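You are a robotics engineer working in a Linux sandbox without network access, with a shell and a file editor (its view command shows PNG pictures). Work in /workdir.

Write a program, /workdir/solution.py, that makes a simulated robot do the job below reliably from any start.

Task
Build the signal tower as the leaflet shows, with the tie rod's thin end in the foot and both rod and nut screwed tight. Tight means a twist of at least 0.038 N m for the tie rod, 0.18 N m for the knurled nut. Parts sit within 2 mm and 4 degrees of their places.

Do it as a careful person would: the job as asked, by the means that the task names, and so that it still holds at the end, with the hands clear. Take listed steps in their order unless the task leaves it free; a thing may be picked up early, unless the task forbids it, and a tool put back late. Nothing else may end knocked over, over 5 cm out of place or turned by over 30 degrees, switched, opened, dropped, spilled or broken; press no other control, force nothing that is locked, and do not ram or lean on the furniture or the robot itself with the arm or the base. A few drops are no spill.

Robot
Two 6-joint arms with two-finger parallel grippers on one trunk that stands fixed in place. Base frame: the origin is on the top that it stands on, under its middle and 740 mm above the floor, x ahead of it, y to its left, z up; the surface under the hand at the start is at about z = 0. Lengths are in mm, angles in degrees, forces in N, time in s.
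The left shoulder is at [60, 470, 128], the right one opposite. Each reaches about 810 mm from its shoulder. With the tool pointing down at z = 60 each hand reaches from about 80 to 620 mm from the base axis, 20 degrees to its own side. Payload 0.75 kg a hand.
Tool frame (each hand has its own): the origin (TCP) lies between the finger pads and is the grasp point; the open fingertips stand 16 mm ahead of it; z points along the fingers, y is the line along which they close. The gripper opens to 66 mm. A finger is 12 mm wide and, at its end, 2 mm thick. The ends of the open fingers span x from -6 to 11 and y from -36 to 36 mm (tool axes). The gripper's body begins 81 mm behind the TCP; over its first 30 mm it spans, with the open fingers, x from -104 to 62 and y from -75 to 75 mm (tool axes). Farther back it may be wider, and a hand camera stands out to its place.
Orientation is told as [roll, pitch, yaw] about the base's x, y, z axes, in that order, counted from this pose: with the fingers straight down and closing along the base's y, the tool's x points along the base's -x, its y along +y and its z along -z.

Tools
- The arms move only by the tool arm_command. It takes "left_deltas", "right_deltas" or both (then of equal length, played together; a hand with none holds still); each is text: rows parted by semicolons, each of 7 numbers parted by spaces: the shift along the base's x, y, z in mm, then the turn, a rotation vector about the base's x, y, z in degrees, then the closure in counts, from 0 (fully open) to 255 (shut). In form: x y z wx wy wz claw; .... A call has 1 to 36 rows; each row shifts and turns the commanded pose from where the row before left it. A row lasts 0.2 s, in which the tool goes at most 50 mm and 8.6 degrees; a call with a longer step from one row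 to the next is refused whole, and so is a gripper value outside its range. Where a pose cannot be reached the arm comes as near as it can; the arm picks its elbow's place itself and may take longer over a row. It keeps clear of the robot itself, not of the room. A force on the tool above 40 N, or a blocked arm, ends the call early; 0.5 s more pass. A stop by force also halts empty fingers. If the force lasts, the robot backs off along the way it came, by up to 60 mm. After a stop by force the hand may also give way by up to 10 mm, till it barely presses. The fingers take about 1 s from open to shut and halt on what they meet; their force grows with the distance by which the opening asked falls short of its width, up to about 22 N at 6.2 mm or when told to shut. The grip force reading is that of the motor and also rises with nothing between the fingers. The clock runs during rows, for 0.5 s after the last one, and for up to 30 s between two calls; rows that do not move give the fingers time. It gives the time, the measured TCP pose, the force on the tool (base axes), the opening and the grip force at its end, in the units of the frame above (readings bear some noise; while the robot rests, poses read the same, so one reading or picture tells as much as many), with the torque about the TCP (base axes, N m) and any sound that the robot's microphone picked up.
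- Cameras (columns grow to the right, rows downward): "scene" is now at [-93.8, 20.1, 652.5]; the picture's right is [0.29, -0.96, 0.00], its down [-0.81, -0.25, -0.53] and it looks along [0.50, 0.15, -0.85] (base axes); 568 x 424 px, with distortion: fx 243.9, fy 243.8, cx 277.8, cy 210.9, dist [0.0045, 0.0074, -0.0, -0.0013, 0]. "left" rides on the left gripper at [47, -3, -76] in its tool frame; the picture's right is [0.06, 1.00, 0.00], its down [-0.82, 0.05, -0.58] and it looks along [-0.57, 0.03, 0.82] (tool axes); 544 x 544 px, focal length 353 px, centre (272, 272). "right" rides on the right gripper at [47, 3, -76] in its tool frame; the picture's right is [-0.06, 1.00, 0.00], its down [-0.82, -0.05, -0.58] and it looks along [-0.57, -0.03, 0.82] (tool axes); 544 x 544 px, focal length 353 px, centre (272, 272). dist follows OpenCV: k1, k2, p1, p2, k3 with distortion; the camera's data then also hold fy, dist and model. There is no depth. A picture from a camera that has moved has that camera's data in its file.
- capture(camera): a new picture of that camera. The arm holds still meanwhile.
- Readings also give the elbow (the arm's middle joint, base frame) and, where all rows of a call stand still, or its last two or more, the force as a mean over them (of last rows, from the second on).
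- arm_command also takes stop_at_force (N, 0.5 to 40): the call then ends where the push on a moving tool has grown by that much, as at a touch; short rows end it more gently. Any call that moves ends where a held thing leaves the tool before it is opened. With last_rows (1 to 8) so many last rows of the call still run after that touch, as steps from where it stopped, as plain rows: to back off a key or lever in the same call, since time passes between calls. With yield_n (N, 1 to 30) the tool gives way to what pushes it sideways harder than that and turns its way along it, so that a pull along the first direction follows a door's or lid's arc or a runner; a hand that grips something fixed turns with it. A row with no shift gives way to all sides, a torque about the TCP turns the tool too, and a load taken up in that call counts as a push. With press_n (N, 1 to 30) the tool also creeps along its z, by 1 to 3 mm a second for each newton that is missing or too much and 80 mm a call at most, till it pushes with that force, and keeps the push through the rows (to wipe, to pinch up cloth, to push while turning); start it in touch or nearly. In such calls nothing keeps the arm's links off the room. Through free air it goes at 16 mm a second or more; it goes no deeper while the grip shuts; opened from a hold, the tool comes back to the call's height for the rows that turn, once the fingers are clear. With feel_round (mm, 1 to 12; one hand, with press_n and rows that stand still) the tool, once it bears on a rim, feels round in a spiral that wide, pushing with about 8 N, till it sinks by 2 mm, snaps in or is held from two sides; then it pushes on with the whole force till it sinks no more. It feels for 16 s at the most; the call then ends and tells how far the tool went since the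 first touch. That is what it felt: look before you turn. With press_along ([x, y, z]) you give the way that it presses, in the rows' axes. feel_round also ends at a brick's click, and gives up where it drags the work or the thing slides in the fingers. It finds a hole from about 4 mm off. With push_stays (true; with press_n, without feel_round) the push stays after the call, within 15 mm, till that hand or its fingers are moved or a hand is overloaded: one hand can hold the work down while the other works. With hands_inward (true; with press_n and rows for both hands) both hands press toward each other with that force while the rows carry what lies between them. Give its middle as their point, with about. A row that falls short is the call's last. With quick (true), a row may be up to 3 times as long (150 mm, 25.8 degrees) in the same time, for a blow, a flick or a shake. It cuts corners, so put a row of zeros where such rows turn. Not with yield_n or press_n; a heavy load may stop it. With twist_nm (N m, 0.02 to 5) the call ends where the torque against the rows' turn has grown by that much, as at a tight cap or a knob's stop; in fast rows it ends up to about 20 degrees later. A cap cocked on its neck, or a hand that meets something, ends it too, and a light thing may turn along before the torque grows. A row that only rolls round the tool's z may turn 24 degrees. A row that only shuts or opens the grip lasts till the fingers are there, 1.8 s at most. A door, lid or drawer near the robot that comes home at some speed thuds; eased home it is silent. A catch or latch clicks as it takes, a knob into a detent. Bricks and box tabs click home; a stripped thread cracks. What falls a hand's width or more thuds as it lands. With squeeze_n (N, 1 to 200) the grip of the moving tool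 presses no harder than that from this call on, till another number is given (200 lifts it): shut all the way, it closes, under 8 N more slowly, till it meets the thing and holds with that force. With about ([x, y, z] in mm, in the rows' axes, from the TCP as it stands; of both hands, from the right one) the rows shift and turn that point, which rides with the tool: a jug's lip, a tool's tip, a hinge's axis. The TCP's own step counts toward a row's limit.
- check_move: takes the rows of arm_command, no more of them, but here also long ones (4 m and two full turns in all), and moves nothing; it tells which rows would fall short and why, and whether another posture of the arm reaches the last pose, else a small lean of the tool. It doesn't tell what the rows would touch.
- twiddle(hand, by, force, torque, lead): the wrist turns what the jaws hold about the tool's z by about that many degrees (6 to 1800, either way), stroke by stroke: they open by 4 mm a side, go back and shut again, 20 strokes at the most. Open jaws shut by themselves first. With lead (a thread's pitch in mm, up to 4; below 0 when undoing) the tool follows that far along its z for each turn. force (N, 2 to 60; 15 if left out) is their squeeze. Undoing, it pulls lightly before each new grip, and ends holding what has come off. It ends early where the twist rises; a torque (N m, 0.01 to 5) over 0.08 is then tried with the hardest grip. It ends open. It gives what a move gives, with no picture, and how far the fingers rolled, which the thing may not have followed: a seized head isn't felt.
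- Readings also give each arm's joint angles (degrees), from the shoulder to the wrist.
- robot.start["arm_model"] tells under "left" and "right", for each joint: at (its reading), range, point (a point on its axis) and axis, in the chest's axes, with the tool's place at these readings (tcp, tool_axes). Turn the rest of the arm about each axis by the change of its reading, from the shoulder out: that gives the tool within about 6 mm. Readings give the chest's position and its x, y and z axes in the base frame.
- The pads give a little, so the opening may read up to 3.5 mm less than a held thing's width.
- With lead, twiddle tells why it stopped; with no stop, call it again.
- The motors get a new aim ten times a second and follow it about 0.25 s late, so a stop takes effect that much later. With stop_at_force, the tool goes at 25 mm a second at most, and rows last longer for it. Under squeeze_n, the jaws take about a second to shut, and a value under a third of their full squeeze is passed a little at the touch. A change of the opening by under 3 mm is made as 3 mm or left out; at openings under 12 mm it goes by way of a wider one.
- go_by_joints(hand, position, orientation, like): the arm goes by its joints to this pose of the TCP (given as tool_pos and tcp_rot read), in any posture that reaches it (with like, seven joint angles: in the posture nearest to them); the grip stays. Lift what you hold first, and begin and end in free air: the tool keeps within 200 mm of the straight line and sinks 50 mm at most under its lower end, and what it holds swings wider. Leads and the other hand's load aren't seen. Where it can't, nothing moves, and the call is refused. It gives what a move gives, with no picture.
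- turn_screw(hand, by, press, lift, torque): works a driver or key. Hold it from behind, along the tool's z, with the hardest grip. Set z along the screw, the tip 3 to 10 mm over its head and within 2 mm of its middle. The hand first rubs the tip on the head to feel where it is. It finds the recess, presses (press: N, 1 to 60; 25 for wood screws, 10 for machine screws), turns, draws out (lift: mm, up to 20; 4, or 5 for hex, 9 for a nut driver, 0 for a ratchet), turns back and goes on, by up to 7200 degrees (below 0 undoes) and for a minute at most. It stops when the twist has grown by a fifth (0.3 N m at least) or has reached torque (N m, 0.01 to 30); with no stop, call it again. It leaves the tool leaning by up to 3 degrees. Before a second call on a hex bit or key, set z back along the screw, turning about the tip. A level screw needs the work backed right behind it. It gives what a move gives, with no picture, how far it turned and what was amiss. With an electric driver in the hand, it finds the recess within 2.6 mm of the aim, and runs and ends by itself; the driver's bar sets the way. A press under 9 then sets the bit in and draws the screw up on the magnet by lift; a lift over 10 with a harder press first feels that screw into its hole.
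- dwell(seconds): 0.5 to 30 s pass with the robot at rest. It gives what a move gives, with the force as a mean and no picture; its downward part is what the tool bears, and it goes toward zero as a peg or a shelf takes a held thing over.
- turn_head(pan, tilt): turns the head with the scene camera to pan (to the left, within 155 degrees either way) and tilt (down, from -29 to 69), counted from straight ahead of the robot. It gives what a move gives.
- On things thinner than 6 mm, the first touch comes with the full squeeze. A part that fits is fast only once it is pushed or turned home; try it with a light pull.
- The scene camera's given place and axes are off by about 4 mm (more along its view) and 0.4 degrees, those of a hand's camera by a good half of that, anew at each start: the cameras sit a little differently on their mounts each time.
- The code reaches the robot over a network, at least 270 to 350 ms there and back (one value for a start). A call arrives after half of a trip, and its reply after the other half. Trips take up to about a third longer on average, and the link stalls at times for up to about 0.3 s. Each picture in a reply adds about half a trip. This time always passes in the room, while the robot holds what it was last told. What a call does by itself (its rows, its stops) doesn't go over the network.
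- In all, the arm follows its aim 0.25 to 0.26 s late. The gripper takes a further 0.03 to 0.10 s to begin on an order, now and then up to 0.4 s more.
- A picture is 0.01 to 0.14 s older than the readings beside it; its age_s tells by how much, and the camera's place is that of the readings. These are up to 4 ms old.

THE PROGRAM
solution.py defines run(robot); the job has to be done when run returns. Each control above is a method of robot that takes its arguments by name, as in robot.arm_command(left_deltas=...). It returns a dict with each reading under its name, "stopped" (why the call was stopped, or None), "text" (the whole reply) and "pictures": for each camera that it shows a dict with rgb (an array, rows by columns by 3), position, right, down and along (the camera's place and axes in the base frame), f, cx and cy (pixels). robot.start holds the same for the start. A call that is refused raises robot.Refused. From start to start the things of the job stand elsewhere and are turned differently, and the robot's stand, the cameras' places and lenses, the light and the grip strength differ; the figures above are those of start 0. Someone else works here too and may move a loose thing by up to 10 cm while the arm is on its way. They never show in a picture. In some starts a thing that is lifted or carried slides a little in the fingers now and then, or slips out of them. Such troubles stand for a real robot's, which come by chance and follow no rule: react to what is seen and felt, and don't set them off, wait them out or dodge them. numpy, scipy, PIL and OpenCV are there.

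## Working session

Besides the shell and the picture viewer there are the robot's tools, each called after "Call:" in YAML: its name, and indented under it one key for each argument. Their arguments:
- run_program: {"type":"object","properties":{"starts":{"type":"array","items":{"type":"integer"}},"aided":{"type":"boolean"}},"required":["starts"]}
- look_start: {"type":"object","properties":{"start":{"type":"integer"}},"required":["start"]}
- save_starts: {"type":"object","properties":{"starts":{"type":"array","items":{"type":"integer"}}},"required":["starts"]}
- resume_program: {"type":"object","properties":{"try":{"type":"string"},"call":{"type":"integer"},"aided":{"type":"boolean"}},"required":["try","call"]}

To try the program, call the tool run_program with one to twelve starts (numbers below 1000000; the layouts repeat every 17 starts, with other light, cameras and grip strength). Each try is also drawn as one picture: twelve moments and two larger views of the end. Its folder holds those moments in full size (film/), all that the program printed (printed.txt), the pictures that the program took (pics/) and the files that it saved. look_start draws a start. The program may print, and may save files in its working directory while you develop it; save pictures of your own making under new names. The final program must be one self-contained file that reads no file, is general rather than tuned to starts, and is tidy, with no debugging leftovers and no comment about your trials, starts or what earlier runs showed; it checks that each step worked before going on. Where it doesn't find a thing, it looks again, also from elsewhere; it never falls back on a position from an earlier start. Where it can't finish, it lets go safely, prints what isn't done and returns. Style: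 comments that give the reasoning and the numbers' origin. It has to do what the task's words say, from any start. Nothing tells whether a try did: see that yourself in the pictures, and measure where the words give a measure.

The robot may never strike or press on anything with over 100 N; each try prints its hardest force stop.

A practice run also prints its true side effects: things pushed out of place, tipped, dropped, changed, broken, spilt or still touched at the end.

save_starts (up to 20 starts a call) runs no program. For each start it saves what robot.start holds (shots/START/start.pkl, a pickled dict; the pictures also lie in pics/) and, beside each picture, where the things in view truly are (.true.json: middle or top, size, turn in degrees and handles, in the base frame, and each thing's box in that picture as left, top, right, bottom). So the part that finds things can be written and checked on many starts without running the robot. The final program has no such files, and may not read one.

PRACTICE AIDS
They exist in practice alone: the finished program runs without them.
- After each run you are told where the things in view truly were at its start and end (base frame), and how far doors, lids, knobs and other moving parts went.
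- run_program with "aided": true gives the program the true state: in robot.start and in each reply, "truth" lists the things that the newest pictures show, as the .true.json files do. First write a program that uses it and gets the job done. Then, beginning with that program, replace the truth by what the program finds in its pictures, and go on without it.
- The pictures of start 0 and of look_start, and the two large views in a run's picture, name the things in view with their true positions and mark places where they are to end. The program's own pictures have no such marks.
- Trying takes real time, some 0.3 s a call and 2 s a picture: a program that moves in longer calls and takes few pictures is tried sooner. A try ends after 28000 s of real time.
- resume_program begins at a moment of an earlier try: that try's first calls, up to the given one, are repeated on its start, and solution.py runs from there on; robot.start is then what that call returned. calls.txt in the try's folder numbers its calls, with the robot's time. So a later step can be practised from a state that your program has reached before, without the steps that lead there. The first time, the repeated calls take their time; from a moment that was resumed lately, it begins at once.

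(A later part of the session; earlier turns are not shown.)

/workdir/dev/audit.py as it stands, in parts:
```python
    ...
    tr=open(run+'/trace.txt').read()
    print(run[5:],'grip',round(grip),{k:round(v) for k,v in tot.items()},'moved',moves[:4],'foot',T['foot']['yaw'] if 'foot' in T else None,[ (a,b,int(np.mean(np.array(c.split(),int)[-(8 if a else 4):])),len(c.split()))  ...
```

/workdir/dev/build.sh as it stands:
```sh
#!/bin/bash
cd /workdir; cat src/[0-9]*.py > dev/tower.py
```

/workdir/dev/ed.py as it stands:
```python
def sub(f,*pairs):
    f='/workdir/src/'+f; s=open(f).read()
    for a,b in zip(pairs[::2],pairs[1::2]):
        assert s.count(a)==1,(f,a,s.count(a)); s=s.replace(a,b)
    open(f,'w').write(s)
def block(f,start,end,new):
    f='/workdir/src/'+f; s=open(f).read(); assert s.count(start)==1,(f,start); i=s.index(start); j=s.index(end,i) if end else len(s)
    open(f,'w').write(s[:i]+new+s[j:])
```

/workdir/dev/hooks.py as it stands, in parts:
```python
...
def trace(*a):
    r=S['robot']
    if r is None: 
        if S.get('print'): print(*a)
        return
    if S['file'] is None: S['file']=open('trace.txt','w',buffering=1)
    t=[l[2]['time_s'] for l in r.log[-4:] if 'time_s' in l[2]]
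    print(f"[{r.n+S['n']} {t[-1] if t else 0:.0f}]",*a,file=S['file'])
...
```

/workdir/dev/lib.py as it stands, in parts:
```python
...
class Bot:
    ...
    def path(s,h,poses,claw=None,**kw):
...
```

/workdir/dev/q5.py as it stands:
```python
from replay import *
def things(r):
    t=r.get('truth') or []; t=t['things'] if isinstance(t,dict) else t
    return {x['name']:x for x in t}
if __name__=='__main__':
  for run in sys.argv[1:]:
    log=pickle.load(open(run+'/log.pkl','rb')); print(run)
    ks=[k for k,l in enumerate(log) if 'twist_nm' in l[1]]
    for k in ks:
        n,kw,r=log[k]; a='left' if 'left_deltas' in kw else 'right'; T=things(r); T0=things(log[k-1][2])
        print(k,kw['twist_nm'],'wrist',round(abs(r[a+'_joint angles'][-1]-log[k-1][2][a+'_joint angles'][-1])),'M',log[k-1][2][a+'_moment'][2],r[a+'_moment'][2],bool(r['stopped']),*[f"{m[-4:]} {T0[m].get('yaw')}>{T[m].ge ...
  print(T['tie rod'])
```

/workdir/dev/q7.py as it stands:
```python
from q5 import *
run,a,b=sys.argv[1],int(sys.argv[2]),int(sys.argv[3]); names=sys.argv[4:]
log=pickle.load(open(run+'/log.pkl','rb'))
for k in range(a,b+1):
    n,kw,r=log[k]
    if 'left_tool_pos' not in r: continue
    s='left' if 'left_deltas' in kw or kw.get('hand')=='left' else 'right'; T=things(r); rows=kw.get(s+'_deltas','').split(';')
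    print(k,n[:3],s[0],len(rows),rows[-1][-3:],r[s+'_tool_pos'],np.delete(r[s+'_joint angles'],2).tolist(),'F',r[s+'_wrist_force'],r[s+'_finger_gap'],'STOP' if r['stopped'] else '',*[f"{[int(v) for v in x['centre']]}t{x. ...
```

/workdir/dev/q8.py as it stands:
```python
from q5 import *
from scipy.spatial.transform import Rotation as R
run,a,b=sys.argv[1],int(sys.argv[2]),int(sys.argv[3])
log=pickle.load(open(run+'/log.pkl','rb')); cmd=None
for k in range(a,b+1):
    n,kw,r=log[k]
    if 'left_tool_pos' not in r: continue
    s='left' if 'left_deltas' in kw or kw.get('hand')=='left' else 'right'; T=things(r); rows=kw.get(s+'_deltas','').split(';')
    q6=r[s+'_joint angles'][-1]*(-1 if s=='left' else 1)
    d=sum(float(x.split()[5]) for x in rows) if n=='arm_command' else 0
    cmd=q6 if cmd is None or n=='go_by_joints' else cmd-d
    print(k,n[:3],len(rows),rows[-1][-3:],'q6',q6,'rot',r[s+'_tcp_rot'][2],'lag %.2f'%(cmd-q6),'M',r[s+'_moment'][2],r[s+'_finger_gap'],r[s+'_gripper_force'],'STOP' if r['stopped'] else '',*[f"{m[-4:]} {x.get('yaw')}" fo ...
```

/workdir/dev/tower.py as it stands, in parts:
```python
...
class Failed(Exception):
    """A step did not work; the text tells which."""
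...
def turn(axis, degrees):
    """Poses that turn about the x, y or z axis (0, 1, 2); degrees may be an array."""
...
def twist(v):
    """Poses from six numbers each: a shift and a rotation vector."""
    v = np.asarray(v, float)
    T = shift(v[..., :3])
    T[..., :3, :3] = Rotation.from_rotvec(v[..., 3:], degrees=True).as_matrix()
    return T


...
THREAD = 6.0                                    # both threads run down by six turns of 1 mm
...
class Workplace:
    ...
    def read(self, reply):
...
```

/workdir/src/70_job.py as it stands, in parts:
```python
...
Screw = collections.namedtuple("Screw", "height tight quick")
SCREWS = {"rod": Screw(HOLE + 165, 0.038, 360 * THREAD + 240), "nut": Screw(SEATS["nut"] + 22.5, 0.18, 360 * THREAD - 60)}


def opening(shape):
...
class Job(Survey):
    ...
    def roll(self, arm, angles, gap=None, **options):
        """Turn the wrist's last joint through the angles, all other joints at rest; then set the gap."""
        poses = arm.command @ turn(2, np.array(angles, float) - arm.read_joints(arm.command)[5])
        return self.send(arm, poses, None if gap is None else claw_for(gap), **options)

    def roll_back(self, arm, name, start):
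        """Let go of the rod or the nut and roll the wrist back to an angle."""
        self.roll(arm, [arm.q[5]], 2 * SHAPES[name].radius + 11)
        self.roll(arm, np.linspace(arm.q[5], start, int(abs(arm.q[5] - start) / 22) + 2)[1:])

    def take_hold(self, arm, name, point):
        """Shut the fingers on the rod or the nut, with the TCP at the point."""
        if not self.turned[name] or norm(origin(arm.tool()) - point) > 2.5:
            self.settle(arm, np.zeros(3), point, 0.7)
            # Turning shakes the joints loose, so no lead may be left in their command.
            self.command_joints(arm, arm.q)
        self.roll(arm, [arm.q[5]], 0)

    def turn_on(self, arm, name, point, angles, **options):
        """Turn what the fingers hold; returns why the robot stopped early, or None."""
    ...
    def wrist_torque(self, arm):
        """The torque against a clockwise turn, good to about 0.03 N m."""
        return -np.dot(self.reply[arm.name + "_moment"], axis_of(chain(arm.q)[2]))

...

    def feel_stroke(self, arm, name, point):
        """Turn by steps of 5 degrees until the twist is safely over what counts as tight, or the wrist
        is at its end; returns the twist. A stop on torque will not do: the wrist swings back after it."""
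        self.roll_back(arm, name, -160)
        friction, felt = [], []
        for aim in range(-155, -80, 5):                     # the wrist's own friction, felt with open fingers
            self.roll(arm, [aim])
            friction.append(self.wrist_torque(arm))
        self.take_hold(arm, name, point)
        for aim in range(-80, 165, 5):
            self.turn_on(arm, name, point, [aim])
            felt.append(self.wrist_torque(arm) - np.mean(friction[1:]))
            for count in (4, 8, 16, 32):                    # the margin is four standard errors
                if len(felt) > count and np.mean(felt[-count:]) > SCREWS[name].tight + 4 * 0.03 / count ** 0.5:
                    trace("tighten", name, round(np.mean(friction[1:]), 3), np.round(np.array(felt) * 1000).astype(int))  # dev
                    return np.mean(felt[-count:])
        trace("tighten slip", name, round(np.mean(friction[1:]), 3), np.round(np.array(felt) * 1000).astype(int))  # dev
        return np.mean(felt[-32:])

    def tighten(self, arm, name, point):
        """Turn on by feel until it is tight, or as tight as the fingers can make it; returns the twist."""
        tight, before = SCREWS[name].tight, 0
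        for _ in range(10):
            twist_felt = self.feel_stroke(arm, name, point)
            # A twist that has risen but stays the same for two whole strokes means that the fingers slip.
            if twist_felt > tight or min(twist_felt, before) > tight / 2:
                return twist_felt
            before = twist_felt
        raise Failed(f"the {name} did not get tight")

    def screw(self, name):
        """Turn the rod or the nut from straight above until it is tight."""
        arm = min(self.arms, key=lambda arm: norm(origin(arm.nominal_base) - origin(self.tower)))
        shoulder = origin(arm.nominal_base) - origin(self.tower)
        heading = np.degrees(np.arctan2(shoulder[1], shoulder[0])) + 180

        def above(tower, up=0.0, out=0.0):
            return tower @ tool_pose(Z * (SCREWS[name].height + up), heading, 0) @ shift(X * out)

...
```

```bash
cd /workdir; python3 dev/audit.py 039; grep -A14 -E "stroke nut" runs/039_start43/trace.txt | cut -c1-220 | tail -40; grep -B6 -A12 "shut to" runs/039_start58/trace.txt | cut -c1-200
```

```text
039_start34 grip 21 {'rod': 2160, 'nut': 2200} moved [] foot None [(' slip', '0.048', 41, 49), ('', '0.052', 245, 24)]
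039_start37 grip 34 {'rod': 2161, 'nut': 2199} moved [] foot -92.0 [('', '0.051', 77, 33), ('', '0.048', 236, 21)]
039_start43 grip 21 {'rod': 2159, 'nut': 2209} moved [] foot None [(' slip', '0.047', 29, 49), (' slip', '0.041', 40, 49), ('', '0.053', 268, 7)]
039_start44 grip 34 {'rod': 2160, 'nut': 2200} moved [] foot None [('', '0.039', 91, 18), ('', '0.046', 241, 20)]
039_start49 grip 22 {'rod': 2161, 'nut': 2191} moved [] foot None [(' slip', '0.046', 36, 49), ('', '0.039', 242, 18)]
039_start50 grip 34 {'rod': 2161, 'nut': 2254} moved [(203, 'buzzer', 55)] foot -90.0 [('', '0.047', 106, 7), ('', '0.056', 243, 32)]
039_start52 grip 34 {'rod': 2160, 'nut': 2191} moved [] foot None [('', '0.062', 99, 23), ('', '0.062', 243, 19)]
039_start58 grip 34 {'rod': 2159, 'nut': 2260} moved [(397, 'nut', 60)] foot None [('', '0.057', 112, 7), ('', '0.063', 243, 32)]
[528 880] stroke nut 299 25.0 [ 0.4  0.1 -0.8] None
[532 891] stroke nut 598 25.0 [0.2 0.3 0.6] None
[539 906] stroke nut 897 24.5 [ 0.8 -0.3 -1.6] None
[543 916] stroke nut 1196 24.5 [ 1.2 -0.3 -0.4] None
[547 928] stroke nut 1495 24.3 [ 1.5 -0.1 -0. ] None
[551 939] stroke nut 1794 24.5 [ 0.2  0.2 -2.3] None
[555 949] stroke nut 2092 24.3 [ 1.4 -0.8 -1.8] None
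[610 1013] Traceback (most recent call last):
  File "/workdir/dev/tower.py", line 1809, in tighten
    twist_felt = self.feel_stroke(arm, name, point)
  File "/workdir/dev/tower.py", line 1796, in feel_stroke
    self.turn_on(arm, name, point, [aim])
    ~~~~~~~~~~~~^^^^^^^^^^^^^^^^^^^^^^^^^
  File "/workdir/dev/tower.py", line 1766, in turn_on
    raise Failed(f"the fingers have lost their hold of the {name}")
tower.Failed: the fingers have lost their hold of the nut

[615 1017] tower 0.86 [ 0.7 -0.6 -0.4] [ 0.  -0.1]
[645 1053] tighten nut 0.053 [147  95 124 215 300 312 246]
[649 1060] ==== CHECKPOINT nut
    arm = next((arm for arm in self.arms if arm.load), None) or self.fetch(name)
                                                                ~~~~~~~~~~^^^^^^
  File "/workdir/dev/tower.py", line 1528, in fetch
    self.take(arm, name, path)
    ~~~~~~~~~^^^^^^^^^^^^^^^^^
  File "/workdir/dev/tower.py", line 1551, in take
    raise Failed(f"the fingers shut to {gap:.0f} mm at the {name}")
tower.Failed: the fingers shut to 0 mm at the nut

[407 759] found nut [  45.5 -214.5   16.5] 1
[412 767] confirm nut 0.93 [0.2 0.1 0.8] True
[412 767] found nut [  45.7 -214.3   17.3] 1
[415 775] take nut [0.7 0.8 0.7] 24.3 [ 61.1  34.1  88.7 -21.1  90.6 -24.5]
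[422 788] held 0.69 [-0.1 -0.1 -0.1 -0.2  0.7 -0. ]
[422 788] tower 0.66 [-0.1  0.9 -0.8] [-0.  0.]
[422 788] rod top [ 0.  -0.2  0. ]
[423 790] lower 253 [1.5 0.7 0.3] [0.1, 6.8, 1.8] None
[424 792] lower 246 [-1.6 -1.5 -0.6] [1.1, 7.2, 1.9] None
[427 796] lower 236 [0.7 0.8 1.6] [-2.5, -0.4, 10.1] None
[431 801] tower 0.85 [ 0.4 -0.4 -0.9] [0.  0.1]
```

View /workdir/runs/039_start50/film.png

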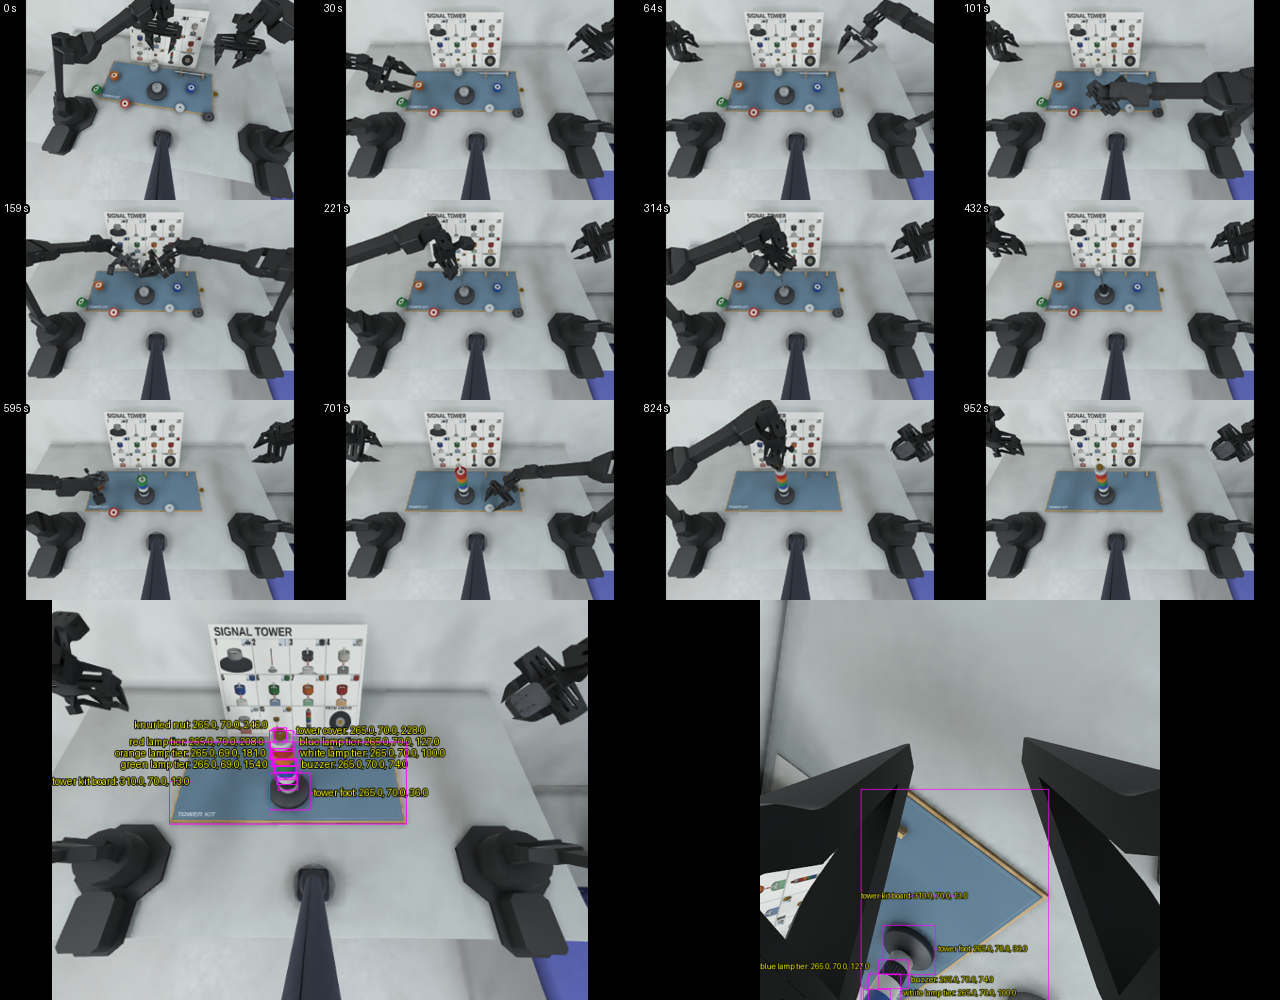

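```bash
cd /workdir; python3 dev/q7.py runs/039_start43 555 645 nut | cut -c1-170 | sed -n '1,3p;17,60p;76,92p'; python3 dev/q8.py runs/039_start43 572 610 | cut -c1-120 | awk '{print $1,$6,$12,$13,$NF,$(NF-2),$(NF-4)}' | tr '\n' ';'
```

```text
555 arm l 16 255 [164.0, 23.0, 259.8] [75.6, 22.3, 53.0, 3.1, 104.7, -149.3] F [0.7, -4.1, 0.2] 24.3  [165, 20, 246]t0
556 arm l 2 115 [164.0, 23.5, 259.8] [75.6, 22.3, 53.0, 3.1, 104.8, -149.8] F [0.9, -1.4, 0.2] 36.5  [165, 20, 246]t0
557 arm l 17 115 [163.7, 22.6, 260.8] [75.6, 22.2, 52.9, 3.3, 104.7, 158.9] F [1.5, -5.6, 2.7] 36.5  [165, 20, 246]t0
571 arm l 1 115 [163.5, 23.5, 260.4] [75.6, 22.1, 53.2, 3.2, 104.7, 90.3] F [0.3, -0.5, -0.6] 36.5  [165, 20, 246]t0
572 arm l 1 115 [163.6, 23.1, 260.5] [75.6, 22.1, 53.2, 3.2, 104.6, 84.9] F [0.4, -2.9, 0.7] 36.5  [165, 20, 246]t0
573 arm l 2 255 [163.5, 23.4, 260.5] [75.6, 22.1, 53.2, 3.2, 104.6, 84.9] F [1.3, -2.5, 1.9] 24.8  [165, 20, 246]t0
574 arm l 1 255 [163.5, 23.4, 260.5] [75.6, 22.0, 53.3, 3.2, 104.6, 80.3] F [1.5, -2.2, 1.6] 24.8  [165, 20, 246]t0
575 arm l 1 255 [163.5, 23.4, 260.5] [75.6, 22.0, 53.3, 3.2, 104.6, 75.3] F [2.6, -6.1, 4.7] 24.8  [165, 20, 246]t0
576 arm l 1 255 [163.4, 23.5, 260.5] [75.6, 22.0, 53.3, 3.2, 104.6, 70.4] F [-0.1, 0.9, -0.6] 24.8  [165, 20, 246]t0
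577 arm l 1 255 [163.5, 23.5, 260.5] [75.6, 22.0, 53.3, 3.2, 104.6, 65.4] F [0.0, -2.4, 0.9] 24.8  [165, 20, 246]t0
578 arm l 1 255 [163.5, 23.5, 260.5] [75.6, 22.0, 53.3, 3.2, 104.6, 60.5] F [1.4, -3.2, 1.6] 24.8  [165, 20, 246]t0
579 arm l 1 255 [163.4, 23.6, 260.5] [75.6, 22.0, 53.3, 3.2, 104.6, 55.3] F [0.0, -1.7, -1.2] 24.8  [165, 20, 246]t0
580 arm l 1 255 [163.4, 23.6, 260.5] [75.6, 22.0, 53.4, 3.2, 104.6, 50.3] F [0.6, -1.2, -1.1] 24.8  [165, 20, 246]t0
581 arm l 1 255 [163.4, 23.6, 260.4] [75.6, 22.0, 53.4, 3.2, 104.6, 45.4] F [-0.5, -0.7, -0.4] 24.8  [165, 20, 246]t0
582 arm l 1 255 [163.4, 23.5, 260.4] [75.6, 22.0, 53.4, 3.3, 104.6, 40.2] F [0.6, -3.4, 1.5] 24.8  [165, 20, 246]t0
583 arm l 1 255 [163.3, 23.5, 260.4] [75.6, 22.0, 53.4, 3.3, 104.6, 35.2] F [0.2, 1.7, 0.4] 24.8  [165, 20, 246]t0
584 arm l 1 255 [163.3, 23.6, 260.4] [75.6, 22.0, 53.4, 3.3, 104.6, 30.2] F [-0.7, 2.1, 0.3] 24.8  [165, 20, 246]t0
585 arm l 1 255 [163.3, 23.6, 260.4] [75.6, 22.0, 53.4, 3.3, 104.6, 25.5] F [-2.0, 4.5, -0.2] 24.8  [165, 20, 246]t0
586 arm l 1 255 [163.3, 23.6, 260.4] [75.6, 22.1, 53.3, 3.3, 104.7, 20.6] F [0.8, -1.9, -0.2] 24.8  [165, 20, 246]t0
587 arm l 1 255 [163.2, 23.6, 260.4] [75.6, 22.1, 53.3, 3.3, 104.7, 15.3] F [-1.1, 3.9, -0.9] 24.8  [165, 20, 246]t0
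588 arm l 1 255 [163.2, 23.7, 260.4] [75.6, 22.1, 53.2, 3.3, 104.8, 10.4] F [-1.3, 3.2, -1.6] 24.8  [165, 20, 246]t0
589 arm l 1 255 [163.2, 23.6, 260.4] [75.6, 22.1, 53.2, 3.3, 104.8, 5.6] F [0.9, -0.9, -0.5] 24.8  [165, 20, 246]t0
590 arm l 1 255 [163.2, 23.6, 260.4] [75.6, 22.1, 53.2, 3.3, 104.8, 0.6] F [0.4, -0.9, 1.0] 24.8  [165, 20, 246]t0
591 arm l 1 255 [163.2, 23.6, 260.4] [75.6, 22.1, 53.2, 3.3, 104.8, -4.5] F [-0.4, -1.4, -0.1] 24.8  [165, 20, 246]t0
592 arm l 1 255 [163.2, 23.6, 260.4] [75.6, 22.1, 53.2, 3.3, 104.8, -9.4] F [-2.3, 5.6, -5.9] 24.8  [165, 20, 246]t0
593 arm l 1 255 [163.2, 23.6, 260.4] [75.6, 22.1, 53.1, 3.3, 104.8, -14.5] F [-0.1, -1.6, 0.0] 24.8  [165, 20, 246]t0
594 arm l 1 255 [163.2, 23.6, 260.4] [75.6, 22.1, 53.1, 3.3, 104.8, -19.5] F [-0.1, 0.3, -0.2] 25.0  [165, 20, 246]t0
595 arm l 1 255 [163.2, 23.5, 260.5] [75.6, 22.1, 53.1, 3.3, 104.8, -24.6] F [1.0, -4.9, 2.1] 25.1  [165, 20, 246]t0
596 arm l 1 255 [163.2, 23.7, 260.5] [75.6, 22.1, 53.2, 3.3, 104.8, -29.4] F [-0.3, 0.7, -0.3] 25.1  [165, 20, 246]t0
597 arm l 1 255 [163.2, 23.7, 260.5] [75.6, 22.1, 53.2, 3.3, 104.8, -34.7] F [0.5, 0.5, -0.5] 25.0  [165, 20, 246]t0
598 arm l 1 255 [163.2, 23.6, 260.5] [75.6, 22.1, 53.2, 3.3, 104.8, -39.7] F [0.3, -1.1, 0.2] 24.6  [165, 20, 246]t0
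599 arm l 1 255 [163.3, 24.1, 260.6] [75.6, 22.1, 53.2, 3.2, 104.9, -44.3] F [-0.1, 5.5, -7.0] 24.5  [165, 20, 246]t0
600 arm l 1 255 [163.6, 24.4, 260.5] [75.6, 22.1, 53.1, 3.2, 105.0, -49.3] F [-2.4, 7.2, -7.0] 24.5  [165, 20, 246]t0
601 arm l 1 255 [163.9, 24.6, 260.5] [75.6, 22.3, 52.8, 3.1, 105.4, -54.3] F [-1.9, 7.5, -8.0] 24.6  [165, 20, 246]t0
602 arm l 1 255 [164.3, 24.8, 260.6] [75.5, 22.3, 52.8, 3.1, 105.5, -59.1] F [1.0, 1.4, 0.6] 24.8  [165, 20, 246]t0
603 arm l 1 255 [165.5, 24.8, 260.6] [75.4, 22.3, 52.8, 3.0, 105.3, -64.5] F [0.9, -0.8, 2.0] 24.6  [165, 19, 246]t0
604 arm l 1 255 [166.9, 25.2, 260.6] [75.4, 22.3, 52.8, 2.7, 105.4, -69.7] F [1.2, 4.3, -0.2] 24.2  [165, 19, 246]t0
605 arm l 1 255 [167.9, 25.0, 260.4] [75.2, 22.3, 52.8, 2.8, 105.2, -74.6] F [2.4, -2.3, 3.1] 23.8  [165, 19, 246]t0
606 arm l 1 255 [169.2, 25.4, 260.5] [75.0, 22.3, 52.8, 2.9, 105.2, -79.6] F [1.0, 2.4, 0.5] 24.0  [165, 19, 246]t0
607 arm l 2 100 [166.0, 23.8, 260.7] [75.3, 22.3, 52.8, 3.3, 105.0, -79.9] F [1.0, -4.8, 2.7] 39.8  [166, 19, 246]t0
608 arm l 10 100 [164.4, 24.4, 260.8] [75.5, 22.3, 52.8, 3.2, 105.3, -0.7] F [-2.0, 4.4, -3.9] 39.8  [166, 19, 246]t0
609 arm l 4 100 [162.8, 24.2, 267.4] [75.7, 22.5, 51.2, 3.1, 106.4, 0.3] F [-1.1, 7.2, -4.0] 39.8  [166, 19, 246]t0
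610 arm l 5 100 [148.5, 76.6, 273.8] [75.7, 9.8, 68.7, 3.3, 101.7, 0.1] F [0.8, -6.0, 3.7] 39.8  [166, 19, 246]t0
611 go_ l 1  [148.6, 76.4, 273.7] [75.7, 9.8, 68.8, 3.3, 101.5, 0.1] F [0.8, -3.6, 1.8] 39.8  [166, 19, 246]t0
612 arm l 2 100 [150.1, 72.7, 273.7] [75.7, 10.8, 67.3, 3.1, 102.2, -0.1] F [-1.2, 5.9, -3.5] 39.8  [166, 19, 246]t0
613 go_ l 1  [150.4, 72.5, 273.8] [75.7, 10.9, 67.3, 3.1, 102.2, -0.1] F [-0.5, 0.7, -1.6] 39.8  [166, 19, 246]t0
614 dwe r 1  [354.6, -444.2, 238.2] [5.1, -24.8, 114.6, -0.1, 70.4, 120.0] F [0.2, -0.6, 0.3] 41.9  [166, 19, 246]t0
631 arm l 1 115 [164.9, 21.2, 263.4] [75.5, 23.1, 51.0, 3.3, 106.0, 105.4] F [0.4, 0.5, -1.2] 35.8  [166, 19, 246]t0
632 arm l 1 115 [165.0, 21.0, 263.5] [75.5, 23.1, 51.0, 3.3, 105.9, 100.2] F [0.0, 1.7, -1.9] 35.8  [166, 19, 246]t0
633 arm l 1 115 [165.0, 21.0, 263.6] [75.5, 23.1, 51.0, 3.3, 105.9, 95.6] F [-0.7, 0.4, -1.1] 35.8  [166, 19, 246]t0
634 arm l 1 115 [165.0, 21.1, 263.8] [75.5, 23.1, 50.9, 3.3, 105.9, 90.4] F [-0.3, 0.1, -0.5] 35.8  [166, 19, 246]t0
635 arm l 1 115 [164.9, 21.1, 264.8] [75.5, 23.1, 50.7, 3.3, 106.0, 85.4] F [-2.1, 5.4, -4.1] 35.8  [166, 19, 246]t0
636 arm l 2 115 [164.1, 22.0, 261.4] [75.5, 23.1, 51.4, 3.4, 106.0, 85.1] F [2.3, -5.1, 2.6] 35.8  [166, 19, 246]t0
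637 go_ l 1  [163.8, 22.9, 261.5] [75.5, 23.1, 51.4, 3.4, 106.2, 85.1] F [-0.9, 1.3, -1.3] 35.8  [166, 19, 246]t0
638 arm l 2 255 [164.0, 22.0, 261.6] [75.5, 23.1, 51.4, 3.4, 105.9, 85.1] F [1.3, -4.3, 3.9] 25.1  [166, 18, 246]t0
639 arm l 1 255 [164.0, 22.4, 261.6] [75.5, 23.0, 51.4, 3.4, 106.0, 80.5] F [-0.1, -1.2, 0.9] 25.3  [166, 19, 246]t0
640 arm l 1 255 [164.0, 22.4, 261.6] [75.5, 23.0, 51.5, 3.4, 106.1, 75.7] F [-0.5, -0.4, -0.1] 25.0  [166, 19, 246]t0
641 arm l 1 255 [163.9, 22.5, 261.6] [75.5, 23.0, 51.5, 3.4, 106.1, 70.5] F [0.2, 0.8, 0.2] 24.6  [166, 19, 246]t0
642 arm l 1 255 [164.1, 22.4, 261.7] [75.5, 23.0, 51.5, 3.4, 106.0, 65.7] F [1.3, -6.4, 4.1] 24.5  [166, 19, 246]t0
643 arm l 1 255 [163.8, 22.5, 261.7] [75.5, 23.0, 51.5, 3.5, 106.0, 60.7] F [0.0, 2.2, 0.0] 24.6  [166, 19, 246]t0
644 arm l 1 255 [163.6, 22.7, 261.7] [75.5, 23.0, 51.5, 3.5, 106.1, 55.8] F [-1.0, -1.8, 0.1] 24.6  [166, 19, 246]t0
645 arm l 1 255 [163.4, 22.9, 261.9] [75.5, 23.0, 51.6, 3.6, 106.1, 50.8] F [-0.7, -3.2, 4.2] 25.0  [166, 19, 246]t0
572 -84.9 0.04 36.5 -90.0 30.0 -166.0;573 -84.9 -0.03 24.8 -90.0 30.0 -166.0;574 -80.3 0.04 24.8 -90.0 25.0 -166.0;575 -75.3 0.04 24.8 -90.0 20.0 -166.0;576 -70.4 0.1 24.8 -90.0 15.0 -166.0;577 -65.4 0.08 24.8 -90.0 10.0 -166.0;578 -60.5 0.08 24.8 -90.0 5.0 -166.0;579 -55.3 0.05 24.8 -90.0 0.0 -166.0;580 -50.3 0.1 24.8 -90.0 -5.0 -166.0;581 -45.4 0.16 24.8 -90.0 -10.0 -166.0;582 -40.2 0.12 24.8 -90.0 -15.0 -166.0;583 -35.2 0.14 24.8 -90.0 -20.0 -166.0;584 -30.2 0.13 24.8 -90.0 -25.0 -166.0;585 -25.5 0.16 24.8 -90.0 -30.0 -166.0;586 -20.6 0.17 24.8 -90.0 -35.0 -166.0;587 -15.3 0.22 24.8 -90.0 -40.0 -166.0;588 -10.4 0.18 24.8 -90.0 -45.0 -166.0;589 -5.6 0.19 24.8 -90.0 -50.0 -166.0;590 -0.6 0.2 24.8 -90.0 -54.0 -166.0;591 4.5 0.22 24.8 -90.0 -60.0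 -166.0;592 9.4 0.26 24.8 -90.0 -64.0 -166.0;593 14.5 0.25 24.8 -90.0 -69.0 -166.0;594 19.5 0.28 25.0 -90.0 -74.0 -166.0;595 24.6 0.24 25.1 -90.0 -74.0 -166.0;596 29.4 0.17 25.1 -90.0 -74.0 -166.0;597 34.7 0.16 25.0 -90.0 -74.0 -166.0;598 39.7 0.04 24.6 -90.0 -74.0 -166.0;599 44.3 0.26 24.5 -90.0 -75.0 -166.0;600 49.3 0.26 24.5 -90.0 -77.0 -166.0;601 54.3 0.29 24.6 -90.0 -81.0 -166.0;602 59.1 0.27 24.8 -91.0 -81.0 -166.0;603 64.5 0.08 24.6 -91.0 -81.0 -166.0;604 69.7 0.14 24.2 -92.0 -82.0 -167.0;605 74.6 0.25 23.8 -92.0 -82.0 -167.0;606 79.6 0.23 24.0 -92.0 -83.0 -168.0;607 79.9 0.0 39.8 -92.0 -83.0 -168.0;608 0.7 -0.01 39.8 -92.0 -83.0 -168.0;609 -0.3 -0.03 39.8 -92.0 -83.0 -168.0;610 -0.1 0.04 39.8 -92.0 -83.0 -168.0;
```

```bash
cd /workdir; python3 - <<'EOF'
import sys; sys.path.insert(0,'dev')
from ed import *
block('70_job.py','    def feel_stroke(','    def screw(','''    def feel_stroke(self, arm, name, point):
        """Turn by steps of 5 degrees until the twist is safely over what counts as tight, the fingers slip or
        the wrist is at its end; returns the twist. A stop on torque will not do: the wrist swings back after it."""
        self.roll_back(arm, name, -160)
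        friction, felt, peak = [], [], 0
        for aim in range(-155, -80, 5):                     # the wrist's own friction, felt with open fingers
            self.roll(arm, [aim])
            friction.append(self.wrist_torque(arm))
        self.take_hold(arm, name, point)
        for aim in range(-80, 165, 5):
            self.turn_on(arm, name, point, [aim])
            felt.append(self.wrist_torque(arm) - np.mean(friction[1:]))
            for count in (4, 8, 16, 32):                    # the margin is four standard errors
                if len(felt) > count and np.mean(felt[-count:]) > SCREWS[name].tight + 4 * TORQUE_NOISE / count ** 0.5:
                    trace("tighten", name, round(np.mean(friction[1:]), 3), np.round(np.array(felt) * 1000).astype(int))  # dev
                    return np.mean(felt[-count:])
            # When the pads slip over the nut's knurl, the twist falls off sharply.
            peak = max(peak, sum(felt[-4:]) / 4)
            if peak > 4 * TORQUE_NOISE and np.mean(felt[-2:]) < peak - 2.5 * TORQUE_NOISE:
                trace("tighten drop", name, round(np.mean(friction[1:]), 3), np.round(np.array(felt) * 1000).astype(int))  # dev
                return peak
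        trace("tighten slip", name, round(np.mean(friction[1:]), 3), np.round(np.array(felt) * 1000).astype(int))  # dev
        return np.mean(felt[-32:])

    def tighten(self, arm, name, point):
        """Turn on by feel until it is tight, or as tight as the fingers can make it; returns the twist."""
        tight, before = SCREWS[name].tight, 0
        for _ in range(10):
            now = self.feel_stroke(arm, name, point)
            # A twist that has risen but goes no higher in a second stroke is all that the fingers can give.
            if now > tight + 0.02 or min(now, before) > tight / 2:
                return max(now, before)
            before = now
        raise Failed(f"the {name} did not get tight")

''')
sub('70_job.py','''        """The torque against a clockwise turn, good to about 0.03 N m."""''','''        """The torque against a clockwise turn."""''',
'''360 * THREAD - 60)}
''','''360 * THREAD - 60)}
TORQUE_NOISE = 0.03                             # N m, the scatter of the wrist's readings
''')
EOF
sed -i 's/tighten( slip)? /tighten( slip| drop)? /' dev/audit.py
sh dev/build.sh; cat src/[0-9]*.py | grep -v '# dev$' > dev/final.py; python3 -c "import ast;ast.parse(open('dev/final.py').read())"; for s in 34 43; do grep -A28 "take nut" runs/039_start$s/trace.txt | cut -c1-160 | grep -v "^ "; done; grep -h "Trying again" runs/03[6-9]*/printed.txt | sed 's/[0-9]\+/N/g' | sort | uniq -c | sort -rn
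```

```text
[433 765] take nut [-0.7 -0.8  0.1] 25.1 [ 65.9  14.2 124.4 -59.   52.8 -56.7]
[439 775] held 0.75 [-0.3  0.1  1.3  0.2  1.4 -0. ]
[439 775] tower 0.7 [ 0.4  0.4 -0.9] [-0.  -0.1]
[439 775] rod top [-0.5 -0.4 -0. ]
[440 777] lower 253 [ 0.6 -0.3 -1.1] [1.9, 7.0, 1.8] None
[441 778] lower 246 [-0.  -0.6 -0.2] [-0.5, 0.3, 1.9] None
[443 782] lower 236 [1.4 0.7 6.3] [-0.9, 4.3, 2.7] None
[444 783] Traceback (most recent call last):
tower.Failed: the nut did not go down the rod

[450 790] held 0.73 [ 0.  -0.   0.2 -0.  -0.2  0. ]
[450 790] tower 0.73 [-0.3 -0.4 -1. ] [ 0.1 -0. ]
[450 790] rod top [-0.6 -0.6  0. ]
[451 792] lower 253 [-0.3 -0.7  0.1] [0.6, 5.9, 2.1] None
[452 794] lower 246 [0.5 0.5 1.6] [0.7, 5.8, 1.6] None
[458 802] lower 236 [0.9 0.6 1.7] [-1.7, -1.7, 4.1] None
[462 806] tower 0.88 [ 0.3  0.2 -1. ] [ 0.  -0.1]
[462 806] seated nut 0.68 0.5 True
[470 823] tower 0.86 [ 0.5 -0.2 -0.6] [0.  0.1]
[481 843] stroke nut 299 25.1 [-0.5 -0.1  0.4] None
[485 854] stroke nut 598 25.1 [-1.1  0.2  1.7] None
[483 804] take nut [0.3 0.4 0.7] 25.0 [ 18.1   7.2 134.9  50.4  59.1  49.6]
[489 814] held 0.65 [-0.3  0.1  0.1 -0.3  1.  -0. ]
[489 814] tower 0.65 [ 0.2  0.4 -0.5] [-0.1  0. ]
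[489 814] rod top [ 0.5 -0.2  0. ]
[490 816] lower 253 [ 0.5  0.6 -0.1] [1.8, 6.0, 1.2] None
[491 818] lower 246 [-1.  -0.5  0.5] [2.4, 5.8, 1.9] None
[493 821] lower 236 [-0.8  0.4  7. ] [2.5, 3.6, 4.1] None
[494 822] Traceback (most recent call last):
tower.Failed: the nut did not go down the rod

[500 829] held 0.63 [-0.  -0.1 -0.2 -0.1 -0.  -0. ]
[500 829] tower 0.79 [ 0.   0.1 -0.7] [-0.1  0. ]
[500 829] rod top [ 0.5 -0.2  0. ]
[501 831] lower 253 [ 1.9  0.6 -0.6] [2.1, 5.7, 1.7] None
[502 833] lower 246 [ 0.  -1.4  0. ] [3.0, 5.4, 2.0] None
[504 836] lower 236 [-0.3 -0.1  1.9] [3.1, 5.8, 2.8] None
[508 840] tower 0.8 [-0.1 -0.2 -0.4] [-0.1  0.1]
[508 840] seated nut 0.74 0.57 True
[516 856] tower 0.87 [ 0.1 -0.1 -0.7] [-0.1  0.1]
[528 880] stroke nut 299 25.0 [ 0.4  0.1 -0.8] None
[532 891] stroke nut 598 25.0 [0.2 0.3 0.6] None
     37 Trying again: the nut was not found.
      8 Trying again: the fingers shut to N mm at the nut.
      5 Trying again: the nut did not go down the rod.
      2 Trying again: the nut did not get tight.
      1 Trying again: the red did not go down the rod.
      1 Trying again: the part slipped out of the fingers.
      1 Trying again: the green did not go down the rod.
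      1 Trying again: the fingers have lost their hold of the nut.
      1 Trying again: the buzzer did not go down the rod.
      1 Trying again: no free way for the right arm.
```

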